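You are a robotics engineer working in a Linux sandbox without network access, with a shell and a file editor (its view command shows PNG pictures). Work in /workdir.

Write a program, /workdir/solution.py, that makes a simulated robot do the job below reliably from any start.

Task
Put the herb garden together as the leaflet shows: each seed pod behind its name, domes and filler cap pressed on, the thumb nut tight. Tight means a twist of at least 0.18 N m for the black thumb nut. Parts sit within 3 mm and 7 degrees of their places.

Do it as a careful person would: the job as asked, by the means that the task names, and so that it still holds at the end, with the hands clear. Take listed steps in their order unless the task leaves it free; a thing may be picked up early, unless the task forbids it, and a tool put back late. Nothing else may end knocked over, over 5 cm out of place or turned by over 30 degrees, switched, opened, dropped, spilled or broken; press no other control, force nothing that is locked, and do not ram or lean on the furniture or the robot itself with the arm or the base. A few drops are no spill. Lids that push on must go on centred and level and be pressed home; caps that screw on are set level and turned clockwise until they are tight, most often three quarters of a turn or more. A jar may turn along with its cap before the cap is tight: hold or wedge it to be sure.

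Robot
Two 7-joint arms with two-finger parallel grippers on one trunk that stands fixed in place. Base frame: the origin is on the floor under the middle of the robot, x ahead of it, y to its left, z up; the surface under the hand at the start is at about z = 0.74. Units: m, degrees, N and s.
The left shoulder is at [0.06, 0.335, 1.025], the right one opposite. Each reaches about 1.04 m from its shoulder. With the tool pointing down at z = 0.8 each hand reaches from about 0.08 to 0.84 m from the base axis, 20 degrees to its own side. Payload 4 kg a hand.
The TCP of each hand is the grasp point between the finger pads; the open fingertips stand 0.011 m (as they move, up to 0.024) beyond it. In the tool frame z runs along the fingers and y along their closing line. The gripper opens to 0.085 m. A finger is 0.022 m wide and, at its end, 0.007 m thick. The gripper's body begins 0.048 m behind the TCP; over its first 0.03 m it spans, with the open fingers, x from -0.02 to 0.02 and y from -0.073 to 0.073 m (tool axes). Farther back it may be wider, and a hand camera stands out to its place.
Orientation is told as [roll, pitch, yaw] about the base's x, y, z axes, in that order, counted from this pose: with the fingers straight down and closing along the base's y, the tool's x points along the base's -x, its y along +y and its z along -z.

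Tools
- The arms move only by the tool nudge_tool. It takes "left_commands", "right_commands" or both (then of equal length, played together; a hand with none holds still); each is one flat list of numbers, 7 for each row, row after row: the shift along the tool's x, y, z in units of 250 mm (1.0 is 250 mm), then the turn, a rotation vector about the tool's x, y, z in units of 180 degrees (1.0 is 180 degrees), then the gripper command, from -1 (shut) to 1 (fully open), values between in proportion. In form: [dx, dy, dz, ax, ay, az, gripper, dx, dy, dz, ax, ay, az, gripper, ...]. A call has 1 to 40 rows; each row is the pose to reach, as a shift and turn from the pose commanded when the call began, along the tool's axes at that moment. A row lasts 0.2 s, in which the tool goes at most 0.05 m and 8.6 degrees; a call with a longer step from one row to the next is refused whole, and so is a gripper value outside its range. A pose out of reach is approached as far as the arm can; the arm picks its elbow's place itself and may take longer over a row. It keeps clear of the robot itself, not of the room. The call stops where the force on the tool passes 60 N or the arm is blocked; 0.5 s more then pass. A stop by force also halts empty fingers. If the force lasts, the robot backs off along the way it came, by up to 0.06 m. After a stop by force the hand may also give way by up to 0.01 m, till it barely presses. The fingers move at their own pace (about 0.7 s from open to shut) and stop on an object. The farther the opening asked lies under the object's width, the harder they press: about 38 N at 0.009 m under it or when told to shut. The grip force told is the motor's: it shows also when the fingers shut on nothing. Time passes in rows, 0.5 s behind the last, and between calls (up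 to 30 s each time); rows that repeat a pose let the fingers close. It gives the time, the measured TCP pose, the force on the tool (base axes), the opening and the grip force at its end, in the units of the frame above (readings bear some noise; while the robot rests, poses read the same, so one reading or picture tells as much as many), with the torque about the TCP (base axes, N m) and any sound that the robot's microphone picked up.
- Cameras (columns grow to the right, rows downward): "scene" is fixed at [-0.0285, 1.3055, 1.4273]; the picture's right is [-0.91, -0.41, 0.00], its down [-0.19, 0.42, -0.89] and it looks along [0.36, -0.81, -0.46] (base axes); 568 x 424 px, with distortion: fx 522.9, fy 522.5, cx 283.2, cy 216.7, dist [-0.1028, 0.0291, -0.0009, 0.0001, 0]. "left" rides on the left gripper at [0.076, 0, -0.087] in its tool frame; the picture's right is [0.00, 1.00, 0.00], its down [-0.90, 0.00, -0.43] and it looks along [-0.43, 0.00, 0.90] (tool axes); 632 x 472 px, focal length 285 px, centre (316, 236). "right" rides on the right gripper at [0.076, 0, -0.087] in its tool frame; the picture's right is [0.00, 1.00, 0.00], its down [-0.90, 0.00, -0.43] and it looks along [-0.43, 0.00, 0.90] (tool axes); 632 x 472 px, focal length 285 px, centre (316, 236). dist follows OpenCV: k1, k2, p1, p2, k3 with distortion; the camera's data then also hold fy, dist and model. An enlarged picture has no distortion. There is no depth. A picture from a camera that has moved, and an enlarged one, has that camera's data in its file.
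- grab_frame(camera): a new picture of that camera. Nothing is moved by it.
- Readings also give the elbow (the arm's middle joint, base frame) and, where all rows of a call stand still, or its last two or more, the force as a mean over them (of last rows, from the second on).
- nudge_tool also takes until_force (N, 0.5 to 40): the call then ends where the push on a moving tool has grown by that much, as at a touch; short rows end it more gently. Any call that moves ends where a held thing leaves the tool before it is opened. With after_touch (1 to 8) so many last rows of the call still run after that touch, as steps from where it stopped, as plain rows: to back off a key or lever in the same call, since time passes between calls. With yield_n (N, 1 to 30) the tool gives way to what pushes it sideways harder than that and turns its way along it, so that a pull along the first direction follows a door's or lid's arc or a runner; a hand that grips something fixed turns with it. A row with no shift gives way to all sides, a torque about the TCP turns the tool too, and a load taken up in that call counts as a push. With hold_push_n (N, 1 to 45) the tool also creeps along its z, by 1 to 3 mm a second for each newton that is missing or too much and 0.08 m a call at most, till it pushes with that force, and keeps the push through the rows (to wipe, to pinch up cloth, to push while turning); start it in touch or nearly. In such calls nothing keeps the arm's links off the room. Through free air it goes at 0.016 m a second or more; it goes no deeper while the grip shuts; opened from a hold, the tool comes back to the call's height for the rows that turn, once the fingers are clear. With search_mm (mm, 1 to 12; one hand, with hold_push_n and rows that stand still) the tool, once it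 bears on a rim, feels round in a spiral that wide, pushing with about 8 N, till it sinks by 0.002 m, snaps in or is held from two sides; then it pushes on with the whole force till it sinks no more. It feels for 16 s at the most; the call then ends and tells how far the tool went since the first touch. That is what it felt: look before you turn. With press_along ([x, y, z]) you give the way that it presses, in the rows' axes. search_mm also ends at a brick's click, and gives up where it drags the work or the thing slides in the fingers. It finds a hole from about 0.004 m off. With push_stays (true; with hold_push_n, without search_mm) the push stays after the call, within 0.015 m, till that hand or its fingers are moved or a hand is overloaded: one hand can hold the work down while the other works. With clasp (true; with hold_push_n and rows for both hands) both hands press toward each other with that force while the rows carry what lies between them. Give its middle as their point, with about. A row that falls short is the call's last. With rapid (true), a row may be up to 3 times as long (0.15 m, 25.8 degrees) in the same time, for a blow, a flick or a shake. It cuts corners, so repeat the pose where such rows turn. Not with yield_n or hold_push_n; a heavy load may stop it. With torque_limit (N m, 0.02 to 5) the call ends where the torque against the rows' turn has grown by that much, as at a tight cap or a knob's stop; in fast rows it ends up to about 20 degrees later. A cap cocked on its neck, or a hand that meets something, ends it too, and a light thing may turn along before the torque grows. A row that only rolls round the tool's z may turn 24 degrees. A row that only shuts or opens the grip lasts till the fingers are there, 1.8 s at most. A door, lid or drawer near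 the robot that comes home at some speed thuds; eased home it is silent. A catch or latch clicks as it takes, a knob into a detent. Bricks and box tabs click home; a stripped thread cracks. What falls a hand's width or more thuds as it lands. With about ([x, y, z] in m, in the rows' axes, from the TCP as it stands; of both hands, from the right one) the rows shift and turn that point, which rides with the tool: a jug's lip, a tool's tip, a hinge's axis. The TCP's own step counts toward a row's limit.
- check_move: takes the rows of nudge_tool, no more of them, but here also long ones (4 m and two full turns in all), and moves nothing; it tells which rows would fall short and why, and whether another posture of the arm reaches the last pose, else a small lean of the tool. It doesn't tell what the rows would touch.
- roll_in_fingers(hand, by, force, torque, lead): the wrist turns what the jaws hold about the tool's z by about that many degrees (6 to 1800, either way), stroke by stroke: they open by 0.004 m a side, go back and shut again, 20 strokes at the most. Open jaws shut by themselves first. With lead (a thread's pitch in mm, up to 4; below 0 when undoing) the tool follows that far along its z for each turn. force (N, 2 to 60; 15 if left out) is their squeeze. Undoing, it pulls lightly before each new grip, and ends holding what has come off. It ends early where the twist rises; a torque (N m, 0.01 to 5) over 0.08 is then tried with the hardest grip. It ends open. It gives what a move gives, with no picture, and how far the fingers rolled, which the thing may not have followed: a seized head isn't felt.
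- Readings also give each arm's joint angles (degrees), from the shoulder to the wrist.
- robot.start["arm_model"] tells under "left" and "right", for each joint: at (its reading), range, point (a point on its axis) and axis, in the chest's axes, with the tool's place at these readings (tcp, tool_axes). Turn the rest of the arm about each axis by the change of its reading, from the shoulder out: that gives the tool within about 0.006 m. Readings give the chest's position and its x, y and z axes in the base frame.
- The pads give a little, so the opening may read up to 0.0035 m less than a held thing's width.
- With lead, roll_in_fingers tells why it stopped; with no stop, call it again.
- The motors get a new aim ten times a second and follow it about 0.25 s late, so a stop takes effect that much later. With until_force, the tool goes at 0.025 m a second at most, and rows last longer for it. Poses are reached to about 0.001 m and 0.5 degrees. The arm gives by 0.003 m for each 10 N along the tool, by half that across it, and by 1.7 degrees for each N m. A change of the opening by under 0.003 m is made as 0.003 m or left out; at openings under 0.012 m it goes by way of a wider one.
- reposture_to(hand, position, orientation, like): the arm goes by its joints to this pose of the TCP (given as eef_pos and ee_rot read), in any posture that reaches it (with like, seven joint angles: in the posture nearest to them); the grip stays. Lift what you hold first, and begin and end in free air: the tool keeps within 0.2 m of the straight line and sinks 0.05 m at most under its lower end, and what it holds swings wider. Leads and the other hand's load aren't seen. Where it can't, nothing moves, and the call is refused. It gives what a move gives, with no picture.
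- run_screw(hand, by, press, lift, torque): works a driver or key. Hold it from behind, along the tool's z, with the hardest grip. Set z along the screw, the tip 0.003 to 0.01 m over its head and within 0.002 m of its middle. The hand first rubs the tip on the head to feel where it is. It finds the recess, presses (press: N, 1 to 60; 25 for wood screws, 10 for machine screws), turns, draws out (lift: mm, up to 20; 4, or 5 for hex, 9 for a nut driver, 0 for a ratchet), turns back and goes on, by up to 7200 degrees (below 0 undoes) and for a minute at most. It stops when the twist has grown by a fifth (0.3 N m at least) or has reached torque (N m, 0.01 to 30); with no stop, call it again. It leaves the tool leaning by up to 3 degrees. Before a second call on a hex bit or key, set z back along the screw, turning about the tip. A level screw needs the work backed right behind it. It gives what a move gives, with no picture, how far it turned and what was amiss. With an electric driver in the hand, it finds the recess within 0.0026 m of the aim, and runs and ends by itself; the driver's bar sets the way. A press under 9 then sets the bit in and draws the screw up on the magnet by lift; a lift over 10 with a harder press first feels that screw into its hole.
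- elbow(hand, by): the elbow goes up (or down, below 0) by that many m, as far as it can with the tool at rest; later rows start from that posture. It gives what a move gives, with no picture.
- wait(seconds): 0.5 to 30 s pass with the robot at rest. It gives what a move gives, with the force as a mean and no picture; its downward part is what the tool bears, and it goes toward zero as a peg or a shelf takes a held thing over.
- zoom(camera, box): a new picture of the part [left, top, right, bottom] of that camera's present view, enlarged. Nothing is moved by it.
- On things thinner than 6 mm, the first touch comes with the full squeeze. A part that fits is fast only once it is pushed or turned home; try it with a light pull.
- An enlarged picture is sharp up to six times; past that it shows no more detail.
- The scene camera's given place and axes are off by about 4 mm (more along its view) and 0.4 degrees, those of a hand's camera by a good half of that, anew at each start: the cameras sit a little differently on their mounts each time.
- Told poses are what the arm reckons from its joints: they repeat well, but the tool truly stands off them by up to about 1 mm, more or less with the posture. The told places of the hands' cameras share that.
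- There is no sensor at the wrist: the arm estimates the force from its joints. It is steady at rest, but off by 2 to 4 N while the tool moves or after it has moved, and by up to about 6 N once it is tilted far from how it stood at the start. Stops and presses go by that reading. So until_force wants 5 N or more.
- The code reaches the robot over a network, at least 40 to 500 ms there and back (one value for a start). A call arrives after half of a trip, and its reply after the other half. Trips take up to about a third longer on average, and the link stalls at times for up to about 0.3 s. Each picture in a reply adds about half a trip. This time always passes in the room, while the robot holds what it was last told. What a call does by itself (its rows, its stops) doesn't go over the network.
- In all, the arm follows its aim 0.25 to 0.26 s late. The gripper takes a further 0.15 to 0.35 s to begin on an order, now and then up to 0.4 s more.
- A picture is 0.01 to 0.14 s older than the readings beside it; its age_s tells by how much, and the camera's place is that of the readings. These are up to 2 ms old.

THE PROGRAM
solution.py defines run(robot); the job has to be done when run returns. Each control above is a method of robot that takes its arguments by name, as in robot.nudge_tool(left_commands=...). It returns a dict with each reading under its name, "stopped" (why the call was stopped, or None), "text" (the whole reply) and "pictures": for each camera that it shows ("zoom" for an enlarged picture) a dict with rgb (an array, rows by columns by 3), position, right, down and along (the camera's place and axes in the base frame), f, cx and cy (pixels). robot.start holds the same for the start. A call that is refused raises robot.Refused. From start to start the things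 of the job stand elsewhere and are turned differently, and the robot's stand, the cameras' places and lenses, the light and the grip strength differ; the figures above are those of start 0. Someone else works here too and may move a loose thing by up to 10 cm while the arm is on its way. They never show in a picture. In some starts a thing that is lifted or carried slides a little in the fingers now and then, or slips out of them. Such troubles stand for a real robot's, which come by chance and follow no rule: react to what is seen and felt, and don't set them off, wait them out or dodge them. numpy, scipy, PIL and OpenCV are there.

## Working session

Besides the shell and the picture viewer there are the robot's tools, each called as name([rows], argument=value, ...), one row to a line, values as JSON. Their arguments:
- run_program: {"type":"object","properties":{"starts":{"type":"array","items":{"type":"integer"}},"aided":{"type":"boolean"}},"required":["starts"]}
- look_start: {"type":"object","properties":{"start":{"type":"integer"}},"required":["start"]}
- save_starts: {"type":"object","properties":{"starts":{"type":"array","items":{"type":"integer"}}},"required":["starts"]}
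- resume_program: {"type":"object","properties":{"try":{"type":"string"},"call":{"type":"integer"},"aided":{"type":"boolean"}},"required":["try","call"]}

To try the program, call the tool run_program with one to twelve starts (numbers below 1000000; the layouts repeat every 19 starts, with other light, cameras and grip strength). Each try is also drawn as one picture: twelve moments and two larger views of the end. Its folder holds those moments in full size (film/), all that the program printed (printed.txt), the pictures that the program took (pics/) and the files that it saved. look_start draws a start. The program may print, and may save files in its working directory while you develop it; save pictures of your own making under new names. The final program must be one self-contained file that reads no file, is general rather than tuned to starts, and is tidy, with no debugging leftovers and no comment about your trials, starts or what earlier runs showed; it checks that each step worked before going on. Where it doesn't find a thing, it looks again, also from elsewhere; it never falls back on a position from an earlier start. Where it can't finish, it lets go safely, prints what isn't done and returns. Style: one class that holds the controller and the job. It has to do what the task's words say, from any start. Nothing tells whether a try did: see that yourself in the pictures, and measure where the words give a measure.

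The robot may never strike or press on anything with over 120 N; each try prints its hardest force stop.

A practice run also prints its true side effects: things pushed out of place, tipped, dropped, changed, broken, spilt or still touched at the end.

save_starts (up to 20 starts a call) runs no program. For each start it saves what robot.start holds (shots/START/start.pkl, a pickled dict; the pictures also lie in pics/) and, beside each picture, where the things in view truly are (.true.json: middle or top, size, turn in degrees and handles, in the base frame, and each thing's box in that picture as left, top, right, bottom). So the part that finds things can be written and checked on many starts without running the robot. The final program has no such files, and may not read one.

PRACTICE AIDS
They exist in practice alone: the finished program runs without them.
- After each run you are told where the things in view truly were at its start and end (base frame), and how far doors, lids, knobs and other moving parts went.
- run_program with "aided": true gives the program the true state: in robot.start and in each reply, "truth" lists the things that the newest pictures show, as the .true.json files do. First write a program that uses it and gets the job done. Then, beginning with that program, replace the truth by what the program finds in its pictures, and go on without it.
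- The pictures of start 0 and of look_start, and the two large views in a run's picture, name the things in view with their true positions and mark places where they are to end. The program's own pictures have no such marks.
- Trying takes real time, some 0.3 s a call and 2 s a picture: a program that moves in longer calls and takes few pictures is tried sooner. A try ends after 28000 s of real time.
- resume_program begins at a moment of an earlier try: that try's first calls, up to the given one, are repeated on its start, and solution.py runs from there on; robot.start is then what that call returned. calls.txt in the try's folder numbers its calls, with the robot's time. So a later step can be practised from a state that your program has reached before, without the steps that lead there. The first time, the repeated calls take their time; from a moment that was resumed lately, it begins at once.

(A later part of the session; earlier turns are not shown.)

```bash
cd /workdir && ls && wc -l src/*.py && cat src/a_head.py
```

```text
chk.py
chk2.py
clean.sh
col.py
crop.py
dk.py
dry.py
dry2.py
e1.py
e2.py
e3.py
e4.py
e5.py
e6.py
e7.py
e8.py
e9.py
ed.py
ev.sh
head.py
lay.py
lg.sh
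meas.py
mk.sh
mkres.py
mont.py
moved.py
mv.py
p1.py
p2.py
p3.py
p4.py
p5.py
peek.py
pics
rb.py
runs
shots
sol_026.py
solution.py
src
src_015
src_017
src_018
src_019
src_021
src_025
start0
t1.py
t10.py
t11.py
t12.py
t13.py
t14.py
t15.py
t16.py
t17.py
t18.py
t19.py
t2.py
t20.py
t21.py
t22.py
t23.py
t24.py
t25.py
t26.py
t27.py
t28.py
t29.py
t3.py
t30.py
t31.py
t32.py
t33.py
t34.py
t35.py
t36.py
t37.py
t38.py
t39.py
t4.py
t40.py
t41.py
t42.py
t43.py
t44.py
t45.py
t46.py
t47.py
t5.py
t6.py
t7.py
t8.py
t9.py
tp.py
tr.py
v
vw.py
   224 src/a_head.py
   244 src/b_see.py
   308 src/c_find.py
   224 src/d_move.py
   554 src/e_job.py
    15 src/x_102.py
    18 src/x_data.py
    26 src/x_deck.py
    26 src/x_drop.py
    45 src/x_flip.py
     1 src/x_mode.py
    20 src/x_nut.py
     5 src/x_run.py
    12 src/x_state.py
    16 src/x_tw.py
    59 src/z_dev.py
  1797 total
"""Puts the herb garden together with two arms, guided by the hand cameras.

Lengths are in millimetres and angles in degrees. A pose is a 4 x 4 matrix in the base frame.
A part's own frame stands on the middle of its foot; the frames of trough, deck and hood have
x along their length and y toward the post.
"""
from itertools import islice, product
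from types import SimpleNamespace as Record

import cv2
import numpy as np
from scipy.optimize import least_squares, linear_sum_assignment
from scipy.spatial import KDTree
from scipy.spatial.transform import Rotation

HANDS = ('left', 'right')
TABLE = 740.0
WORKSPACE = ((180, 1020), (-760, 760))

# Pixel classes. A pixel is SEEN and of any number of colours, or COVERED by a known thing, or neither.
MAT, PALE, BLACK, BROWN, WOOD, CLEAR, BLUE, PURPLE, RED, ORANGE, YELLOW, GREEN, SEEN, COVERED = (
    1 << bit for bit in range(14))
HERBS = {'basil': GREEN, 'chive': PURPLE, 'dill': YELLOW, 'thyme': RED}
LABEL = GREEN | PURPLE | YELLOW | RED

# What is on the table, in the order in which it is looked for. The post stands in the holder.
LARGE = ('deck', 'trough', 'leaflet', 'hood', 'holder')
ROUND = (*HERBS, 'basket', 'dome', 'cap', 'dipstick', 'nut')
KIT = {kind: 4 if kind in ('basket', 'dome') else 1 for kind in (*LARGE, 'post', *ROUND)}

# The kit. Deck places are in the deck's frame, the others in the trough's.
DECK_FOOT, DECK_TOP = 64, 6
PLANT_HOLES = [(x, -7.9) for x in (-116, -50.4, 50.4, 116)]
LABEL_Y = -43.9
FILLER_HOLE, DIPSTICK_HOLE = (83, 34.1), (-83, 36)
SOCKET_Y, RIM = 78.5, 72
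POST_FOOT, SHOULDER, STUD_TOP = 30, 150, 181
HUB_Y, HUB_TOP = 46, 20
POST_TWIST = 3  # how far the post gives before the hood slips round on it
NUT_DRAG = .5  # how far a last twist of the nut takes the hood along
HOLDER_FLOOR, HOLDER_TOP = 6, 36
SNAP_ON = ('dome', 'cap')
TIGHT = .25  # N m: the twist that the nut has to take, with a margin over the 0.18 N m asked
ATTEMPTS = 4

# How each kind is held: its width, the height of the fingertips on it, the point between the
# pads, how far the jaws are driven under its width, and the turns of the jaws that suit it.
ANY_TURN = range(0, 360, 15)
GRIPS = {
    'deck': Record(width=14, tip=11, pinch=(0, 0, 24), squeeze=12, turns=(90, 270)),
    'basket': Record(width=47, tip=44, pinch=(0, 0, 53), squeeze=3.5, turns=ANY_TURN),
    'dome': Record(width=54, tip=7, pinch=(0, 0, 22), squeeze=2.5, turns=ANY_TURN),
    'cap': Record(width=28, tip=12, pinch=(0, 0, 21), squeeze=4, turns=ANY_TURN),
    'dipstick': Record(width=22, tip=53.5, pinch=(0, 0, 66), squeeze=4, turns=ANY_TURN),
    'post': Record(width=18, tip=120, pinch=(0, 0, 137), squeeze=12, turns=(0, 90, 180, 270)),
    'hood': Record(width=24, tip=2.5, pinch=(0, 4, 13), squeeze=12, turns=(270, 90)),
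    'nut': Record(width=30, tip=4, pinch=(0, 0, 13), squeeze=4, turns=ANY_TURN),
    **{herb: Record(width=30, tip=42, pinch=(0, 0, 51), squeeze=3.5, turns=ANY_TURN) for herb in HERBS},
}

# The robot.
DOWN = np.diag([-1., 1, -1, 1])
SHOULDERS = {'left': np.array([60., 335, 1025]), 'right': np.array([60., -335, 1025])}
UPPER_ARM, FOREARM, WRIST_TO_TCP = 420.8, 314.3, 309.5
NEAREST, FARTHEST = 275, 724
CAMERA = np.array([[0, -.9025, -.4307, 76], [1, 0, 0, 0], [0, -.4307, .9025, -87], [0, 0, 0, 1]])
WIDEST, RELEASE = 85, 8
LEANS = (0, 8, -8, 16, -16, 25, -25, 35, -35)
SURVEY_SPOTS = ((400, 130, 0), (590, 130, 20), (590, 450, 20), (420, 500, 0))
OTHER_SPOTS = ((330, 300, -10), (500, -30, 10), (660, 290, 35), (520, 620, 15))


class HerbGarden:
    """The controller (seeing, planning, moving) and the job."""

    class Setback(Exception):
        """A step did not work out; it may be tried again."""

    def __init__(self, robot):
        self.robot = robot
        self.scores = [] #DEV
        self.state = robot.start
        self.shapes = self.build_shapes()
        self.parts, self.steps = [], []
        self.working, self.snaps = 'left', 0
        self.mount = {hand: np.eye(4) for hand in HANDS}
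        self.mat, self.mat_colour = None, {}
        self.opening = {hand: WIDEST for hand in HANDS}
        self.held = {hand: None for hand in HANDS}

    # ---------------------------------------------------------------- geometry

    @staticmethod
    def frame(x=0., y=0., z=0., roll=0., pitch=0., yaw=0.):
        pose = np.eye(4)
        pose[:3, :3] = Rotation.from_euler('xyz', [roll, pitch, yaw], degrees=True).as_matrix()
        pose[:3, 3] = x, y, z
        return pose

    @staticmethod
    def apply(pose, points):
        return np.asarray(points) @ pose[:3, :3].T + pose[:3, 3]

    @staticmethod
    def shifted(pose, x=0., y=0., z=0.):
        moved = pose.copy()
        moved[:3, 3] += x, y, z
        return moved

    @staticmethod
    def heading(vector):
        return np.degrees(np.arctan2(vector[1], vector[0]))

    @staticmethod
    def resample(loop, spacing):
        """Evenly spaced points on a closed polygon, and the edge that each lies on."""
        closed = np.vstack([loop, loop[:1]])
        way = np.r_[0, np.cumsum(np.linalg.norm(np.diff(closed, axis=0), axis=1))]
        count = max(8, int(way[-1] / spacing))
        at = (np.arange(count) + .5) * way[-1] / count
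        points = np.column_stack([np.interp(at, way, column) for column in closed.T])
        return points, np.searchsorted(way, at) - 1

    def solid(self, colours, levels, core=(0, 0), at=(0, 0), on=None, lean=0.):
        """A convex body: a rectangle (half sizes: core) grown by a radius at each (z, radius).

        With `on` it is a flat mark on that body of its shape, on its underside if at z = 0.
        `lean` shears it along y.
        """
        angles = np.radians(np.arange(4.5, 360, 9))
        circle = np.column_stack([np.cos(angles), np.sin(angles)])

        def ring(z, radius, inset=0.):
            half = np.maximum(np.array(core) - max(inset - radius, 0), 0)
            flat = np.sign(circle) * half + circle * max(radius - inset, .01) + at
            return np.column_stack([flat + (0, lean * z), np.full(len(flat), z)])

        heights, radii = np.array(levels, float).T
        skin = [self.resample(ring(z, np.interp(z, heights, radii)), 4)[0]
                for z in np.unique(np.r_[heights, np.arange(heights[0], heights[-1], 14)])]
        skin += [self.resample(ring(heights[-1], radii[-1], inset), 10)[0]
                 for inset in np.arange(8, min(core) + radii[-1], 8)]
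        return Record(colours=colours, on=on, skin=np.vstack(skin),
                      corners=np.vstack([ring(z, radius) for z, radius in levels]))

    def skin(self, kind):
        return np.vstack([body.skin for body in self.shapes[kind] if body.on is None])

    def top(self, part):
        return self.apply(part.pose, self.skin(part.kind))[:, 2].max()

    def lying(self, kind):
        """The pose of a part that has rolled onto its side: its middle over the origin, its top toward x."""
        skin = self.skin(kind)
        poses = [self.frame(pitch=tilt) @ self.frame(*-skin.mean(axis=0)) for tilt in range(76, 105)]
        return min((self.shifted(pose, z=-self.apply(pose, skin)[:, 2].min()) for pose in poses),
                   key=lambda pose: self.apply(pose, skin)[:, 2].mean())

    def inverted(self, kind):
        return self.frame(z=self.skin(kind)[:, 2].max(), pitch=180)

    @staticmethod
    def tipped(pose):
        """By how many quarter turns a part is tipped: 0 upright, 1 on its side, 2 upside down."""
        return int(round(1 - pose[2, 2]))

    def build_shapes(self):
        """What each kind of thing looks like: its bodies, then the marks on them."""
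        solid = self.solid
        shapes = {
            'trough': [
                solid(PALE, [(0, 5), (3, 8), (RIM - 2, 8), (RIM, 6.5)], (157, 52)),
                solid(PALE, [(0, .5), (RIM, .5)], (18, 18), (0, SOCKET_Y)),
                solid(0, [(RIM, .3)], (9.2, 9.2), (0, SOCKET_Y), on=1)],
            'deck': [
                solid(PALE | LABEL, [(0, 5), (DECK_TOP, 5)], (153, 48)),
                solid(0, [(DECK_TOP, 3), (28, 3), (30, 1)], (4, 27)),
                *[solid(LABEL, [(DECK_TOP, .1)], (24.8, 6.8), (x, LABEL_Y), on=0)
                  for x, _ in PLANT_HOLES],
                *[solid(0, [(DECK_TOP, 21.2)], at=hole, on=0) for hole in PLANT_HOLES],
                solid(0, [(DECK_TOP, 10.5)], at=FILLER_HOLE, on=0),
                solid(0, [(DECK_TOP, 7.8)], at=DIPSTICK_HOLE, on=0)],
            'basket': [
                solid(BLACK, [(41.5, 23.5), (55, 23.5), (56, 22.5)]),
                solid(BLACK, [(0, 15), (2, 16), (41.5, 21.6)])],
            'dome': [solid(CLEAR | PALE, [(0, 27.2), (27, 27.2), (36, 21.2)])],
            'cap': [
                solid(BLUE, [(10.4, 13.7), (22.8, 13.7), (24, 12.5)]),
                solid(BLUE, [(0, 9), (2, 10.3), (10.4, 10.3)]),
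                solid(0, [(0, 8.8)], on=1)],
            'dipstick': [
                solid(ORANGE | WOOD, [(50.5, 11), (68.5, 11), (71, 8.5)]),
                solid(PALE | BLACK, [(0, 6), (2, 7.2), (50.5, 7.2)])],
            'post head': [
                solid(0, [(SHOULDER, .1)], (8.8, 8.8)),
                solid(0, [(SHOULDER, .1), (167.5, .1)], (5.9, 5.9)),
                solid(0, [(169, 3), (STUD_TOP - 1, 3), (STUD_TOP, 2.1)]),
                solid(0, [(167.5, .1)], (5.9, 5.9), on=1),
                solid(0, [(169, .1)], (4.6, 4.6), on=1),
                solid(0, [(STUD_TOP, 2.1)], on=2)],
            'hood': [
                solid(PALE, [(0, 1), (3, 4), (17, 4), (20, 1)], (136, 20), (0, -37.5)),
                solid(PALE, [(0, .5), (HUB_TOP, .5)], (15, 15), (0, HUB_Y)),
                solid(PALE, [(2, 1), (16, 1)], (11, 23), (0, 8.5)),
                solid(0, [(HUB_TOP, .2)], (6.3, 6.3), (0, HUB_Y), on=1)],
            'nut': [
                solid(BLACK, [(0, 14), (1.3, 15.2), (15.2, 15.2), (18, 12.5)]),
                solid(0, [(0, 4.2)], on=0)],
            'holder': [
                solid(WOOD, [(0, 1), (HOLDER_TOP, 1)], (24, 59), (0, -30)),
                solid(BROWN | BLACK, [(HOLDER_TOP, 8.3)], at=(0, -63), on=0)],
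            'leaflet': [solid(PALE, [(0, 1), (260, 1)], (210, 1), lean=.577)],
        }
        for herb, colour in HERBS.items():
            shapes[herb] = [solid(colour, [(46, 15), (52, 15), (54, 13.2)]),
                            solid(BROWN | BLACK, [(0, 11.5), (1.5, 12.5), (28, 15), (46, 15)])]
        shapes['post'] = [solid(0, [(0, .1), (SHOULDER, .1)], (8.8, 8.8)), *shapes['post head'][1:3]]
        shapes['fallen post'] = [Record(**{**vars(body), 'colours': PALE | BLACK}) for body in shapes['post']]
        shapes['seated deck'] = [solid(0, [(DECK_TOP, 5)], (153, 48)), *shapes['deck'][1:]]
        for kind in ROUND:
            shapes['seated ' + kind] = shapes[kind][:1]
        shapes.update({'seated post': shapes['post head'], 'seated hood': shapes['hood'], 'hub': shapes['hood'][1::2]})
        return shapes
```

```bash
cd /workdir && cat src/e_job.py
```

```text
    # ---------------------------------------------------------------- planning

    def grasp(self, part, turn, lean):
        """The tool's pose that holds a part, with the jaws at this turn and leaning about their line."""
        grip = GRIPS[part.kind]
        tip = self.fingertip(grip.width)
        if not self.tipped(part.pose):
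            angle = np.radians(lean)
            bite = (grip.pinch[2] - grip.tip - 11 * abs(np.sin(angle))) / np.cos(angle)
            return part.pose @ self.tool_pose(*grip.pinch, 0, lean, turn) @ self.frame(z=bite - tip)
        pose = part.pose @ self.tool_pose(0, 0, max(grip.pinch[2] - 8, 13), 0, lean, turn) @ self.frame(z=5 - tip)
        floor = self.apply(part.pose, self.skin(part.kind))[:, 2].min()
        return self.shifted(pose, z=max(0, floor + 2 - self.bottom(pose, self.hand_boxes(grip.width)[:1])))

    def awkwardness(self, hand, pose, climb):
        return self.strain(hand, pose) + self.strain(hand, self.shifted(pose, z=climb))

    def crowding(self, cloud, pose, gaps, margin=2.5):
        """How tight a pose is for the hand. The margin allows for a grip that turns out otherwise than planned."""
        room = min(self.room(cloud, pose, self.hand_boxes(gap), margin - 2) for gap in gaps)
        room = min(room, self.bottom(pose, self.hand_boxes(0)[10:]) - TABLE - 10)
        return np.inf if room < 1 + margin else 30 / room - 1

    def plan_put(self, hand, hold, place, swing, cloud):
        """The cost and turn of the best way to set a held part into a place, with the jaws level."""
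        on_stud = place.kind == 'nut' and place.base
        if on_stud and hold[2, 2] > -.995:
            return np.inf, None
        width, options = GRIPS[place.kind].width, []
        for turn in place.turns:
            pose = self.seat(place, turn) @ np.linalg.inv(hold)
            if abs(pose[2, 1]) < .13:
                options.append((self.awkwardness(hand, pose, place.entry + 15)
                                + abs(self.swing(hand, pose) - (300 if on_stud else swing)) / 90, turn, pose))
        best = np.inf, None
        for cost, turn, pose in sorted(options, key=lambda option: option[0]):
            if cost < best[0]:
                cost += self.crowding(cloud, pose, (width, width + RELEASE), 0 if self.held[hand] else 2.5)
                best = min(best, (cost, turn), key=lambda option: option[0])
        return best

    def plan_pick(self, part, place, cloud):
        """The best hand, turn, lean and opening to take a part with for a place, or None.

        A part that is to be tipped by a quarter turn is best held so that the hand leans half of it at either end.
        """
        grip, ideal = GRIPS[part.kind], 45 * (self.tipped(part.pose) + self.tipped(place.pose))
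        leans = dict.fromkeys(side * ideal + lean for lean in LEANS for side in (1, -1))
        turns = [turn for turn in grip.turns if abs((part.pose @ self.frame(yaw=turn))[2, 1]) < .13]
        options = []
        for turn, lean in product(turns, leans):
            pose = self.grasp(part, turn, lean)
            for hand in HANDS:
                cost = (self.awkwardness(hand, pose, 50) + abs(abs(lean) - ideal) / 5 + (hand != self.working)
                        + abs(self.swing(hand, pose) - self.swing(hand, self.tool(hand))) / 120
                        + 8 * (part.kind == 'hood' and turn != grip.turns[0]))
                options.append(Record(hand=hand, turn=turn, lean=lean, pose=pose, cost=cost, place=place))
        best, hopeless = Record(cost=np.inf), set()
        for option in sorted(options, key=lambda option: option.cost):
            if option.cost >= best.cost:
                break
            family = option.hand, option.lean, part.kind in ROUND or option.turn
            if family in hopeless:
                continue
            crowding, option.opening = min(
                (self.crowding(cloud, option.pose, (grip.width, grip.width + spare)) + extra, grip.width + spare)
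                for spare, extra in ((16, 0), (9, 2)))
            option.cost += crowding
            if option.cost < best.cost:
                cost, _ = self.plan_put(option.hand, np.linalg.inv(option.pose) @ part.pose, place,
                                        self.swing(option.hand, option.pose), cloud)
                if cost == np.inf:
                    hopeless.add(family)
                option.cost += cost
                best = min(best, option, key=lambda option: option.cost)
        return best if best.cost < np.inf else None

    def plan(self, part, place):
        """The plan to take a part to its place or, if one grip won't do, a stage nearer to it; or None.

        A fallen part is first stood up. Where that can't be done at once, it is laid down so that it can.
        """
        cloud, tipped = self.obstacles(part), self.tipped(part.pose)
        direct = not tipped and self.plan_pick(part, place, cloud)
        if direct:
            return direct
        standing = self.standing_places(part)

        def set_upright(thing):
            return next(filter(None, (self.plan_pick(thing, spot, cloud) for spot in standing)), None)

        plan = tipped < 2 and set_upright(part)
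        if plan or not tipped:
            return plan
        options = []
        for spot in self.lying_places(part):
            plan = self.plan_pick(part, spot, cloud)
            sequel = plan and set_upright(spot)
            if sequel:
                options.append((plan.cost + sequel.cost, plan))
        return min(options, key=lambda option: option[0], default=(0, None))[1]

    def seat(self, place, turn):
        base = place.base.pose if place.base else np.eye(4)
        if place.kind == 'nut' and place.base:
            return self.frame(*self.apply(base, place.pose[:3, 3]), yaw=turn)
        return base @ place.pose @ self.frame(yaw=turn)

    def free_spots(self, part, stances):
        """Places on the mat where a part has room in one of these stances; those that both hands reach first."""
        things, skin = KDTree(self.obstacles(part)[:, :2]), self.skin(part.kind)[::7]
        spots = np.array([spot for spot in product(range(280, 700, 20), range(-500, 501, 20))
                          if cv2.pointPolygonTest(self.mat, spot, True) > 50], float)
        far = np.max([np.linalg.norm(spots - shoulder[:2], axis=1) for shoulder in SHOULDERS.values()], axis=0)
        handy = -np.maximum(far - 660, 0) / 2 - abs(spots[:, 0] - 480) / 20
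        options = []
        for stance in stances:
            foot = spots[:, None] + self.apply(stance, skin)[:, :2]
            free = np.minimum(things.query(foot, distance_upper_bound=70)[0].min(axis=1), 70)
            inside = foot[..., 0].min(axis=1) - self.mat[:, 0].min()
            worth = free + handy + 50 * np.minimum(np.minimum(free, inside) - 15, 0)
            for _ in range(3):
                best = worth.argmax()
                options.append((worth[best], self.shifted(stance, *spots[best], TABLE)))
                worth[np.linalg.norm(spots - spots[best], axis=1) < 100] = -np.inf
        return [Record(kind=part.kind, base=None, pose=pose, entry=20,
                       turns=(0,) if part.kind in LARGE else GRIPS[part.kind].turns)
                for _, pose in sorted(options, key=lambda option: -option[0])]

    def standing_places(self, part):
        """Where to put a part down upright, or to change the grip on it."""
        turns = range(0, 360, 30) if part.kind in LARGE else (0,)
        places = self.free_spots(part, [self.frame(yaw=turn) for turn in turns])[:18]
        if part.kind == 'post':
            places.insert(0, Record(kind='post', base=None, pose=self.shifted(self.part('holder').pose, z=HOLDER_FLOOR),
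                                    entry=HOLDER_TOP - HOLDER_FLOOR, turns=GRIPS['post'].turns))
        return places

    def lying_places(self, part):
        lying = self.lying(part.kind)
        return self.free_spots(part, [self.frame(yaw=turn) @ lying for turn in (70, 110, 180, 250, 290)])

    # ---------------------------------------------------------------- handling

    def approach(self, part, place):
        """Brings a hand's open fingers just over a part; returns the plan for it, or None if it has moved."""
        if part.upset:
            hand = HANDS[int(part.pose[1, 3] < 0)]
            self.relocate(part, list(islice(self.views_of(hand, part), 2)))
        plan = self.plan(part, place)
        if plan is None:
            self.make_room(part)
            return None
        hand, by_head = plan.hand, part.kind == 'post' and not self.tipped(part.pose)
        lookout = self.shifted(plan.pose, z=45) @ self.frame(-50 * by_head)
        self.travel(hand, self.above(hand, lookout, plan.opening), plan.opening)
        for allowed in (6, 3):
            before = part.pose
            if by_head:
                if not self.locate_top(hand, part):
                    self.forget(part)
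                    raise self.Setback('the post is no longer where it was')
            else:
                view = self.look(hand)
                if not self.locate(part, view):
                    part.upset = self.tipped(part.pose) > 0
                    if not part.upset:
                        self.relocate(part, [view])
                    return None
            if np.linalg.norm(part.pose[:3, 3] - before[:3, 3]) > allowed:
                return None
            if allowed == 6:
                plan.pose = self.grasp(part, plan.turn, plan.lean)
                low = self.bottom(plan.pose, self.hand_boxes(plan.opening))
                self.descend(hand, self.shifted(plan.pose, z=self.top(part) + 8 - low))
        return plan

    def make_room(self, part):
        """Moves aside a small loose part that stands in the way of the fingers."""
        tree = KDTree(self.apply(part.pose, self.skin(part.kind)))
        near = [(tree.query(self.apply(other.pose, self.skin(other.kind)))[0].min(), other) for other in self.parts
                if other.kind in ROUND and not other.place and other is not part]
        for distance, other in sorted(near, key=lambda option: option[0]):
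            spot = self.standing_places(other)[0]
            if distance < 60 and self.plan(other, spot):
                hand, spot = self.pick(other, spot)
                self.insert(hand, spot)
                self.release(hand, spot)
                return
        raise self.Setback(f'no hand can get at the {part.kind}')

    def pick(self, part, place):
        """Takes a part for a place. Returns the hand and the place it can bring the part to."""
        plan = next(filter(None, (self.approach(part, place) for _ in range(7))), None)
        if plan is None:
            raise self.Setback(f'the {part.kind} could not be measured')
        hand, grip = plan.hand, GRIPS[part.kind]
        if self.lower(hand, plan.pose) > 2.5 and self.lower(hand, plan.pose) > 2.5:
            raise self.Setback(f'the fingers met something on their way round the {part.kind}')
        self.grip(hand, grip.width - grip.squeeze)
        if not -4 < self.gap(hand) - grip.width < 2.5 or self.state[hand + '_grip_force'] < 5:
            self.grip(hand, plan.opening)
            raise self.Setback(f'the fingers did not get hold of the {part.kind}')
        hold = np.linalg.inv(self.tool(hand)) @ part.pose
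        hold[1, 3] -= self.apply(hold, grip.pinch)[1]
        origin = Record(kind=part.kind, base=None, pose=part.pose, entry=HOLDER_TOP, turns=(0,))
        self.held[hand] = Record(part=part, pose=hold, gap=self.gap(hand), origin=origin)
        return hand, plan.place

    def descend(self, hand, goal):
        """Goes across at the present height, then down to the goal."""
        start = self.tool(hand)
        corner = self.within_reach(hand, self.shifted(goal, z=max(0, start[2, 3] - goal[2, 3])))
        path = self.line(hand, start, corner, 25)
        if np.linalg.norm(corner[:2, 3] - start[:2, 3]) > 10:
            path.append(corner)
        self.follow(hand, path + [self.within_reach(hand, pose) for pose in self.line(hand, corner, goal, 18)])

    def aim(self, hand, place):
        """Measures the held part and its place from close by; returns the tool's pose that seats it."""
        hold = self.held[hand]
        for _ in range(4):
            _, turn = self.plan_put(hand, hold.pose, place, self.swing(hand, self.tool(hand)), self.obstacles())
            if turn is None:
                raise self.Setback(f'the {place.kind} cannot be brought to its place as it is held')
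            planned = self.seat(place, turn) @ np.linalg.inv(hold.pose)
            aside, height = {'deck': (45, 150), 'hood': (45, 10), 'nut': (70, 10)}.get(place.kind, (50, 10))
            lookout = self.shifted(planned, z=place.entry + height) @ self.frame(-aside)
            self.travel(hand, self.above(hand, lookout, self.gap(hand)))
            view = self.look(hand)
            self.locate_held(hand, view)
            if place.base and not self.locate_trough(view, by_deck=place.on == 'deck'):
                self.relocate_trough(self.overview(HANDS[hand == 'left'], SURVEY_SPOTS[:2] + OTHER_SPOTS[1:2]))
                continue
            if place.base and place.on in ('post', 'hood') and not self.locate_top(hand, place.base):
                continue
            hold.seat = self.seat(place, turn)
            goal = hold.seat @ np.linalg.inv(hold.pose)
            if np.linalg.norm(goal[:3, 3] - planned[:3, 3]) < 10:
                return goal
        raise self.Setback(f'the place of the {place.kind} could not be measured')

    def insert(self, hand, place):
        """Brings the held part into its place, feeling for the way if it catches on a rim.

        The hood would swing in the fingers under that push, so it is lifted and aimed anew instead.
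        """
        for _ in range(4):
            goal = self.aim(hand, place)
            self.travel(hand, self.shifted(goal, z=place.entry + 16))
            self.move(hand, self.shifted(goal, z=place.entry + 7))
            leeway = max(min(place.entry / 2, 4), place.entry / 4) + 2
            goal = self.shifted(goal, z=-2)
            if self.lower(hand, goal) < leeway:
                return
            if place.kind != 'hood':
                self.push(hand, 10, 2, search_mm=4)
                if self.lower(hand, self.shifted(self.tool(hand), z=goal[2, 3] - self.tool(hand)[2, 3])) < leeway:
                    return
        raise self.Setback(f'the {place.kind} did not go into its place')

    def release(self, hand, place):
        """Opens the fingers round the held part, which now stands at this place."""
        hold, self.held[hand] = self.held[hand], None
        hold.part.pose = self.shifted(hold.seat, *(self.tool(hand) @ hold.pose - hold.seat)[:2, 3])
        if place.base:
            hold.part.place, place.part = place, hold.part
            self.settle()
        else:
            hold.part.upset = place.kind in ROUND
        self.grip(hand, GRIPS[place.kind].width + RELEASE)

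    def reach_over(self, hand, point, opening):
        """Brings the fingertips, pointing down and at this opening, over a point; returns the pose that touches it."""
        yaw = self.heading(-self.tool(hand)[:3, 0])
        touch = self.tool_pose(*point + (0, 0, self.fingertip(opening)), yaw=yaw)
        over = self.shifted(touch, z=20)
        if np.linalg.norm((touch - self.tool(hand))[:2, 3]) < 25:
            self.move(hand, self.shifted(self.tool(hand), z=(over - self.tool(hand))[2, 3]))
        else:
            self.travel(hand, self.above(hand, over, max(opening, self.gap(hand))))
        self.grip(hand, opening)
        self.descend(hand, self.shifted(touch, z=10))
        return touch

    def press_home(self, place):
        """Presses on top of a part with the shut fingers till it snaps in."""
        hand, part = place.hand, place.part
        for _ in range(3):
            touch = self.reach_over(hand, np.r_[part.pose[:2, 3], self.top(part)], 0)
            if self.lower(hand, self.shifted(touch, z=-4)) < 14:
                self.push(hand, 45, 12)
            if self.snaps > place.snaps:
                return
            self.inspect(hand, part)
        print(f'The {part.kind} was pressed and is seen in its place, but no snap was heard.')

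    def draw_near(self, hand):
        """Slides the trough, by the handle of the deck in it, to where the hands reach all its places."""
        trough = self.part('trough')
        needs = [('right', (*hole, 170)) for hole in PLANT_HOLES]
        needs += [('left', (*FILLER_HOLE, 170)), ('left', (*DIPSTICK_HOLE, 190)), ('left', (0, SOCKET_Y, 260))]
        cloud = self.obstacles(trough)
        boxes = np.array([[body.corners.min(axis=0), body.corners.max(axis=0)] for body in self.shapes['trough']])

        def shortfall(shift):
            """How far places lie beyond both hands, and beyond the hand on their parts' side."""
            both = usual = 0
            for side, spot in needs:
                pose = self.tool_pose(*self.apply(trough.pose, spot) + (*shift, 0))
                excess = {arm: np.linalg.norm(self.wrist(arm, pose)) - FARTHEST for arm in HANDS}
                both, usual = max(both, min(excess.values()) + 25), max(usual, excess[side] + 15)
            return 20 * both + 3 * usual

        def room(shift):
            """The way left to other things, or till the trough juts out too far over the mat's edge."""
            pose = self.shifted(trough.pose, *shift)
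            feet = self.apply(pose, list(product(*boxes[0].T)))[:, :2].tolist()
            inside = min(cv2.pointPolygonTest(self.mat, foot, True) for foot in feet)
            return min(self.room(cloud, pose, boxes), inside + 25)

        shifts = np.array(list(product(range(0, -280, -10), range(-180, 181, 10))), float)
        costs = [shortfall(shift) + np.linalg.norm(shift) for shift in shifts]
        least, best = min(room((0, 0)) - 1, 12), (np.inf, None)
        for cost, shift in sorted(zip(costs, shifts), key=lambda option: option[0]):
            if cost < best[0] and room(shift) > least:
                cost += 4 * max(0, least + 13 - room(shift))
                if cost < best[0] and all(room(shift * share) > least for share in np.linspace(0, 1, 8)):
                    best = cost, shift
        if best[1].any():
            trough.pose = self.shifted(trough.pose, *best[1])
            self.move(hand, self.shifted(self.tool(hand), *best[1]), 10)

    def turn(self, hand, angle, opening, sink=0., step=24., **options):
        count = int(np.ceil(abs(angle) / step))
        rows = [((0, 0, sink * share), (0, 0, angle * share), opening) for share in np.arange(1, count + 1) / count]
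        return self.nudge(hand, rows, **options)

    def resists(self, hand):
        """Twists the nut on with the hardest grip and tells if it took a tight nut's twist.

        The arm's own reckoning of the torque drifts, so the twist is what drops away as the fingers open.
        """
        width = GRIPS['nut'].width
        self.grip(hand, width - 12)
        self.turn(hand, 20, width - 12, step=4)
        torque = self.state[hand + '_wrist_torque'][2]
        self.grip(hand, width + 12)
        return torque - self.state[hand + '_wrist_torque'][2] > TIGHT

    def straddle(self, hand, nut):
        """Brings the open fingers round the nut on its stud."""
        touch = self.reach_over(hand, self.apply(nut.pose, (0, 0, 24)), GRIPS['nut'].width + 12)
        if self.lower(hand, self.shifted(touch, z=-18)) > 5:
            raise self.Setback('the fingers met something on their way round the nut')

    def tighten(self, place):
        """Runs the nut down the stud, with a grip so light that it slips when the nut seats, then tightens it."""
        hand, width = place.hand, GRIPS['nut'].width
        light, wide = width - 4, width + 12
        grip_point = self.apply(place.part.pose, (0, 0, 3.5))
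        if np.linalg.norm((self.tool(hand)[:3, 3] - grip_point)[:2]) > 25:
            self.straddle(hand, place.part)
        resisted = 0
        for stroke in range(16):
            self.grip(hand, wide)
            sink = min(self.tool(hand)[2, 3] - grip_point[2] - self.fingertip(width), 2)
            self.turn(hand, self.swing(hand, self.tool(hand)) - 330, wide, sink)
            self.grip(hand, light)
            if abs(self.gap(hand) - width) > 2:
                self.forget(place.part)
                raise self.Setback('the nut came off the stud')
            self.turn(hand, 260, light)
            resisted = resisted + 1 if stroke > 4 and self.resists(hand) else 0
            if resisted == 2:
                return
        raise self.Setback('the nut did not get tight')

    def retighten(self, place):
        """Gives the seated nut one more twist and makes sure that it takes it."""
        self.straddle(place.hand, place.part)
        for _ in range(4):
            self.turn(place.hand, -20, self.opening[place.hand])
            if self.resists(place.hand):
                return
        raise self.Setback('the nut did not get tight')

    def straighten(self, hood, nut):
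        """Turns the hood back in line with the trough, as the nut drags it round by its play.

        That in turn eases the nut a little, so it gets another twist.
        """
        plan, grip = self.plan_pick(hood, hood.place, self.obstacles(hood)), GRIPS['hood']
        if plan is None:
            raise self.Setback('no hand can get at the hood')
        hand = plan.hand
        for attempt in range(3):
            self.travel(hand, self.above(hand, self.shifted(plan.pose, z=90), plan.opening), plan.opening)
            pose, askew = self.locate_hood(hood, self.look(hand))
            self.spy(hand) #DEV
            if abs(askew) < (1.7, 1.7, 3.5)[attempt]:
                return
            goal = self.grasp(Record(kind='hood', pose=pose), plan.turn, plan.lean)
            self.descend(hand, self.shifted(goal, z=25))
            if self.lower(hand, goal) > 2.5:
                raise self.Setback('the fingers met something on their way round the hood')
            self.grip(hand, grip.width - grip.squeeze)
            axis = self.frame(*self.apply(pose, (0, HUB_Y, 0)))
            turns = np.linspace(0, NUT_DRAG - askew - np.sign(askew) * (POST_TWIST + attempt), 6)[1:]
            self.follow(hand, [axis @ self.frame(yaw=turn) @ np.linalg.inv(axis) @ self.tool(hand) for turn in turns])
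            self.grip(hand, plan.opening)
            self.retighten(nut.place)
        raise self.Setback('the hood stays askew')

    def bring(self, place):
        """Fetches a part and sets it into its place, by way of the table if one grip won't do."""
        for _ in range(5):
            loose = [part for part in self.parts if part.kind == place.kind and not part.place]
            if not loose:
                raise self.Setback(f'no {place.kind} was found')
            hand, goal = self.pick(min(loose, key=lambda part: (not self.tipped(part.pose), part.pose[0, 3])), place)
            place.hand, place.snaps = hand, self.snaps
            self.insert(hand, goal)
            if goal is place:
                break
            self.release(hand, goal)
        else:
            raise self.Setback(f'no hand can bring the {place.kind} to its place')
        if place.kind == 'deck':
            self.draw_near(hand)
        elif place.kind in SNAP_ON and self.snaps == place.snaps:
            self.push(hand, 22)
        elif place.kind == 'nut':
            self.turn(hand, self.swing(hand, self.tool(hand)) - 45, self.opening[hand], step=20, hold_push_n=5)
            place.pose = self.frame(0, HUB_Y, HUB_TOP)
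        self.release(hand, place)

    def install(self, place):
        """Does one step of the leaflet, or what is left of it."""
        place.base = self.part(place.on)
        if not place.part:
            self.bring(place)
        if place.kind in SNAP_ON and self.snaps == place.snaps:
            self.press_home(place)
        elif place.kind == 'nut':
            self.tighten(place)
        self.inspect(place.hand, place.part)
        if place.kind == 'nut':
            self.straighten(place.base, place.part)

    def inspect(self, hand, part):
        """Makes sure that a part sits in its place, with a look from the side if one from above leaves doubt."""
        if np.linalg.norm((self.tool(hand) - part.pose)[:2, 3]) < 60:
            self.rise(hand, 45)
            if self.is_seated(part, self.look(hand)):
                return
        if not any(self.is_seated(part, view) for view in self.views_of(hand, part)):
            self.forget(part)
            raise self.Setback(f'the {part.kind} is not seen in its place')

    # ---------------------------------------------------------------- the job

    def read_labels(self, views):
        """The herb that each plant hole is labelled with."""
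        deck, votes = self.part('deck'), np.zeros((len(PLANT_HOLES), len(HERBS)))
        for (row, (x, _)), view in product(enumerate(PLANT_HOLES), views):
            spots = [(x + dx, LABEL_Y + dy, DECK_TOP) for dx, dy in product(range(-22, 23, 4), (-5, 0, 5))]
            classes = self.classes_at(view, self.project(view, self.apply(deck.pose, spots)))
            votes[row] += [np.count_nonzero(classes & colour) for colour in HERBS.values()]
        return [list(HERBS)[column] for column in linear_sum_assignment(-votes)[1]]

    def places(self, herbs):
        """The leaflet's steps, in its order. `entry` is how deep a part goes in once it meets its place."""
        def place(kind, base, x, y, z, entry, turns=ANY_TURN):
            return Record(kind=kind, on=base, base=None, part=None, pose=self.frame(x, y, z), entry=entry, turns=turns)

        return [
            place('deck', 'trough', 0, 0, DECK_FOOT, 8, (0,)),
            *[place('basket', 'deck', *hole, DECK_TOP - 40, 40) for hole in PLANT_HOLES],
            *[place(herb, 'deck', *hole, DECK_TOP - 24, 40) for herb, hole in zip(herbs, PLANT_HOLES)],
            *[place('dome', 'deck', *hole, DECK_TOP + 9, 7) for hole in PLANT_HOLES],
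            place('cap', 'deck', *FILLER_HOLE, DECK_TOP - 8, 8),
            place('dipstick', 'deck', *DIPSTICK_HOLE, DECK_TOP - 50.5, 50),
            place('post', 'trough', 0, SOCKET_Y, POST_FOOT, RIM - POST_FOOT, (0, 90, 180, 270)),
            place('hood', 'post', 0, -HUB_Y, SHOULDER, STUD_TOP - SHOULDER, (0,)),
            place('nut', 'hood', 0, HUB_Y, HUB_TOP + 6, 5)]

    def set_down(self, hand):
        """Puts what a hand holds on the mat, upright if that can be done, or back where it was taken."""
        hold, cloud = self.held[hand], self.obstacles()
        places = self.standing_places(hold.part) + ([] if hold.part.kind in LARGE else self.lying_places(hold.part))
        within_reach = (place for place in places if self.plan_put(hand, hold.pose, place, 180, cloud)[1] is not None)
        for place in (*islice(within_reach, 2), hold.origin):
            try:
                self.insert(hand, place)
                return self.release(hand, place)
            except self.Setback:
                if place is hold.origin or not self.held[hand]:
                    raise

    def let_go(self):
        """Sets down what a hand holds and lifts the working hand clear."""
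        for hand in HANDS:
            if self.held[hand]:
                self.set_down(hand)
        if self.working:
            self.grip(self.working, min(self.gap(self.working) + RELEASE, WIDEST))
            self.rise(self.working, 30)

    def recover(self):
        """Frees the hands after a setback, makes sure of the loose things and looks for those that are missing."""
        self.let_go()
        views = self.overview('right', SURVEY_SPOTS) + self.overview('left', SURVEY_SPOTS)
        self.review(views)
        self.complete(views, KIT, upset=True)

    def persist(self, task, remedy):
        """Runs a task, and again after the remedy whenever it meets with a setback."""
        for attempt in range(1, ATTEMPTS + 1):
            try:
                if attempt > 1:
                    remedy()
                return task()
            except self.Setback as setback:
                if attempt == ATTEMPTS:
                    raise
                print(f'Trying again, as {setback}.')

    def run(self):
        done = 0
        self.steps = self.places(HERBS)
        try:
            self.steps = self.places(self.read_labels(self.persist(self.survey, lambda: None)))
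            for place in self.steps:
                self.persist(lambda: self.install(place), self.recover)
                done += 1
        except self.Setback as setback:
            print(f'Giving up, as {setback}. Not done:', ', '.join(place.kind for place in self.steps[done:]))
        else:
            print('The herb garden is put together.')
        try:
            self.persist(self.withdraw, lambda: None)
        except self.Setback as setback:
            print(f'The hands could not be cleared, as {setback}.')

    def withdraw(self):
        if any(self.held.values()):
            self.let_go()
        if self.working:
            self.park(self.working)


def run(robot):
    HerbGarden(robot).run()
```

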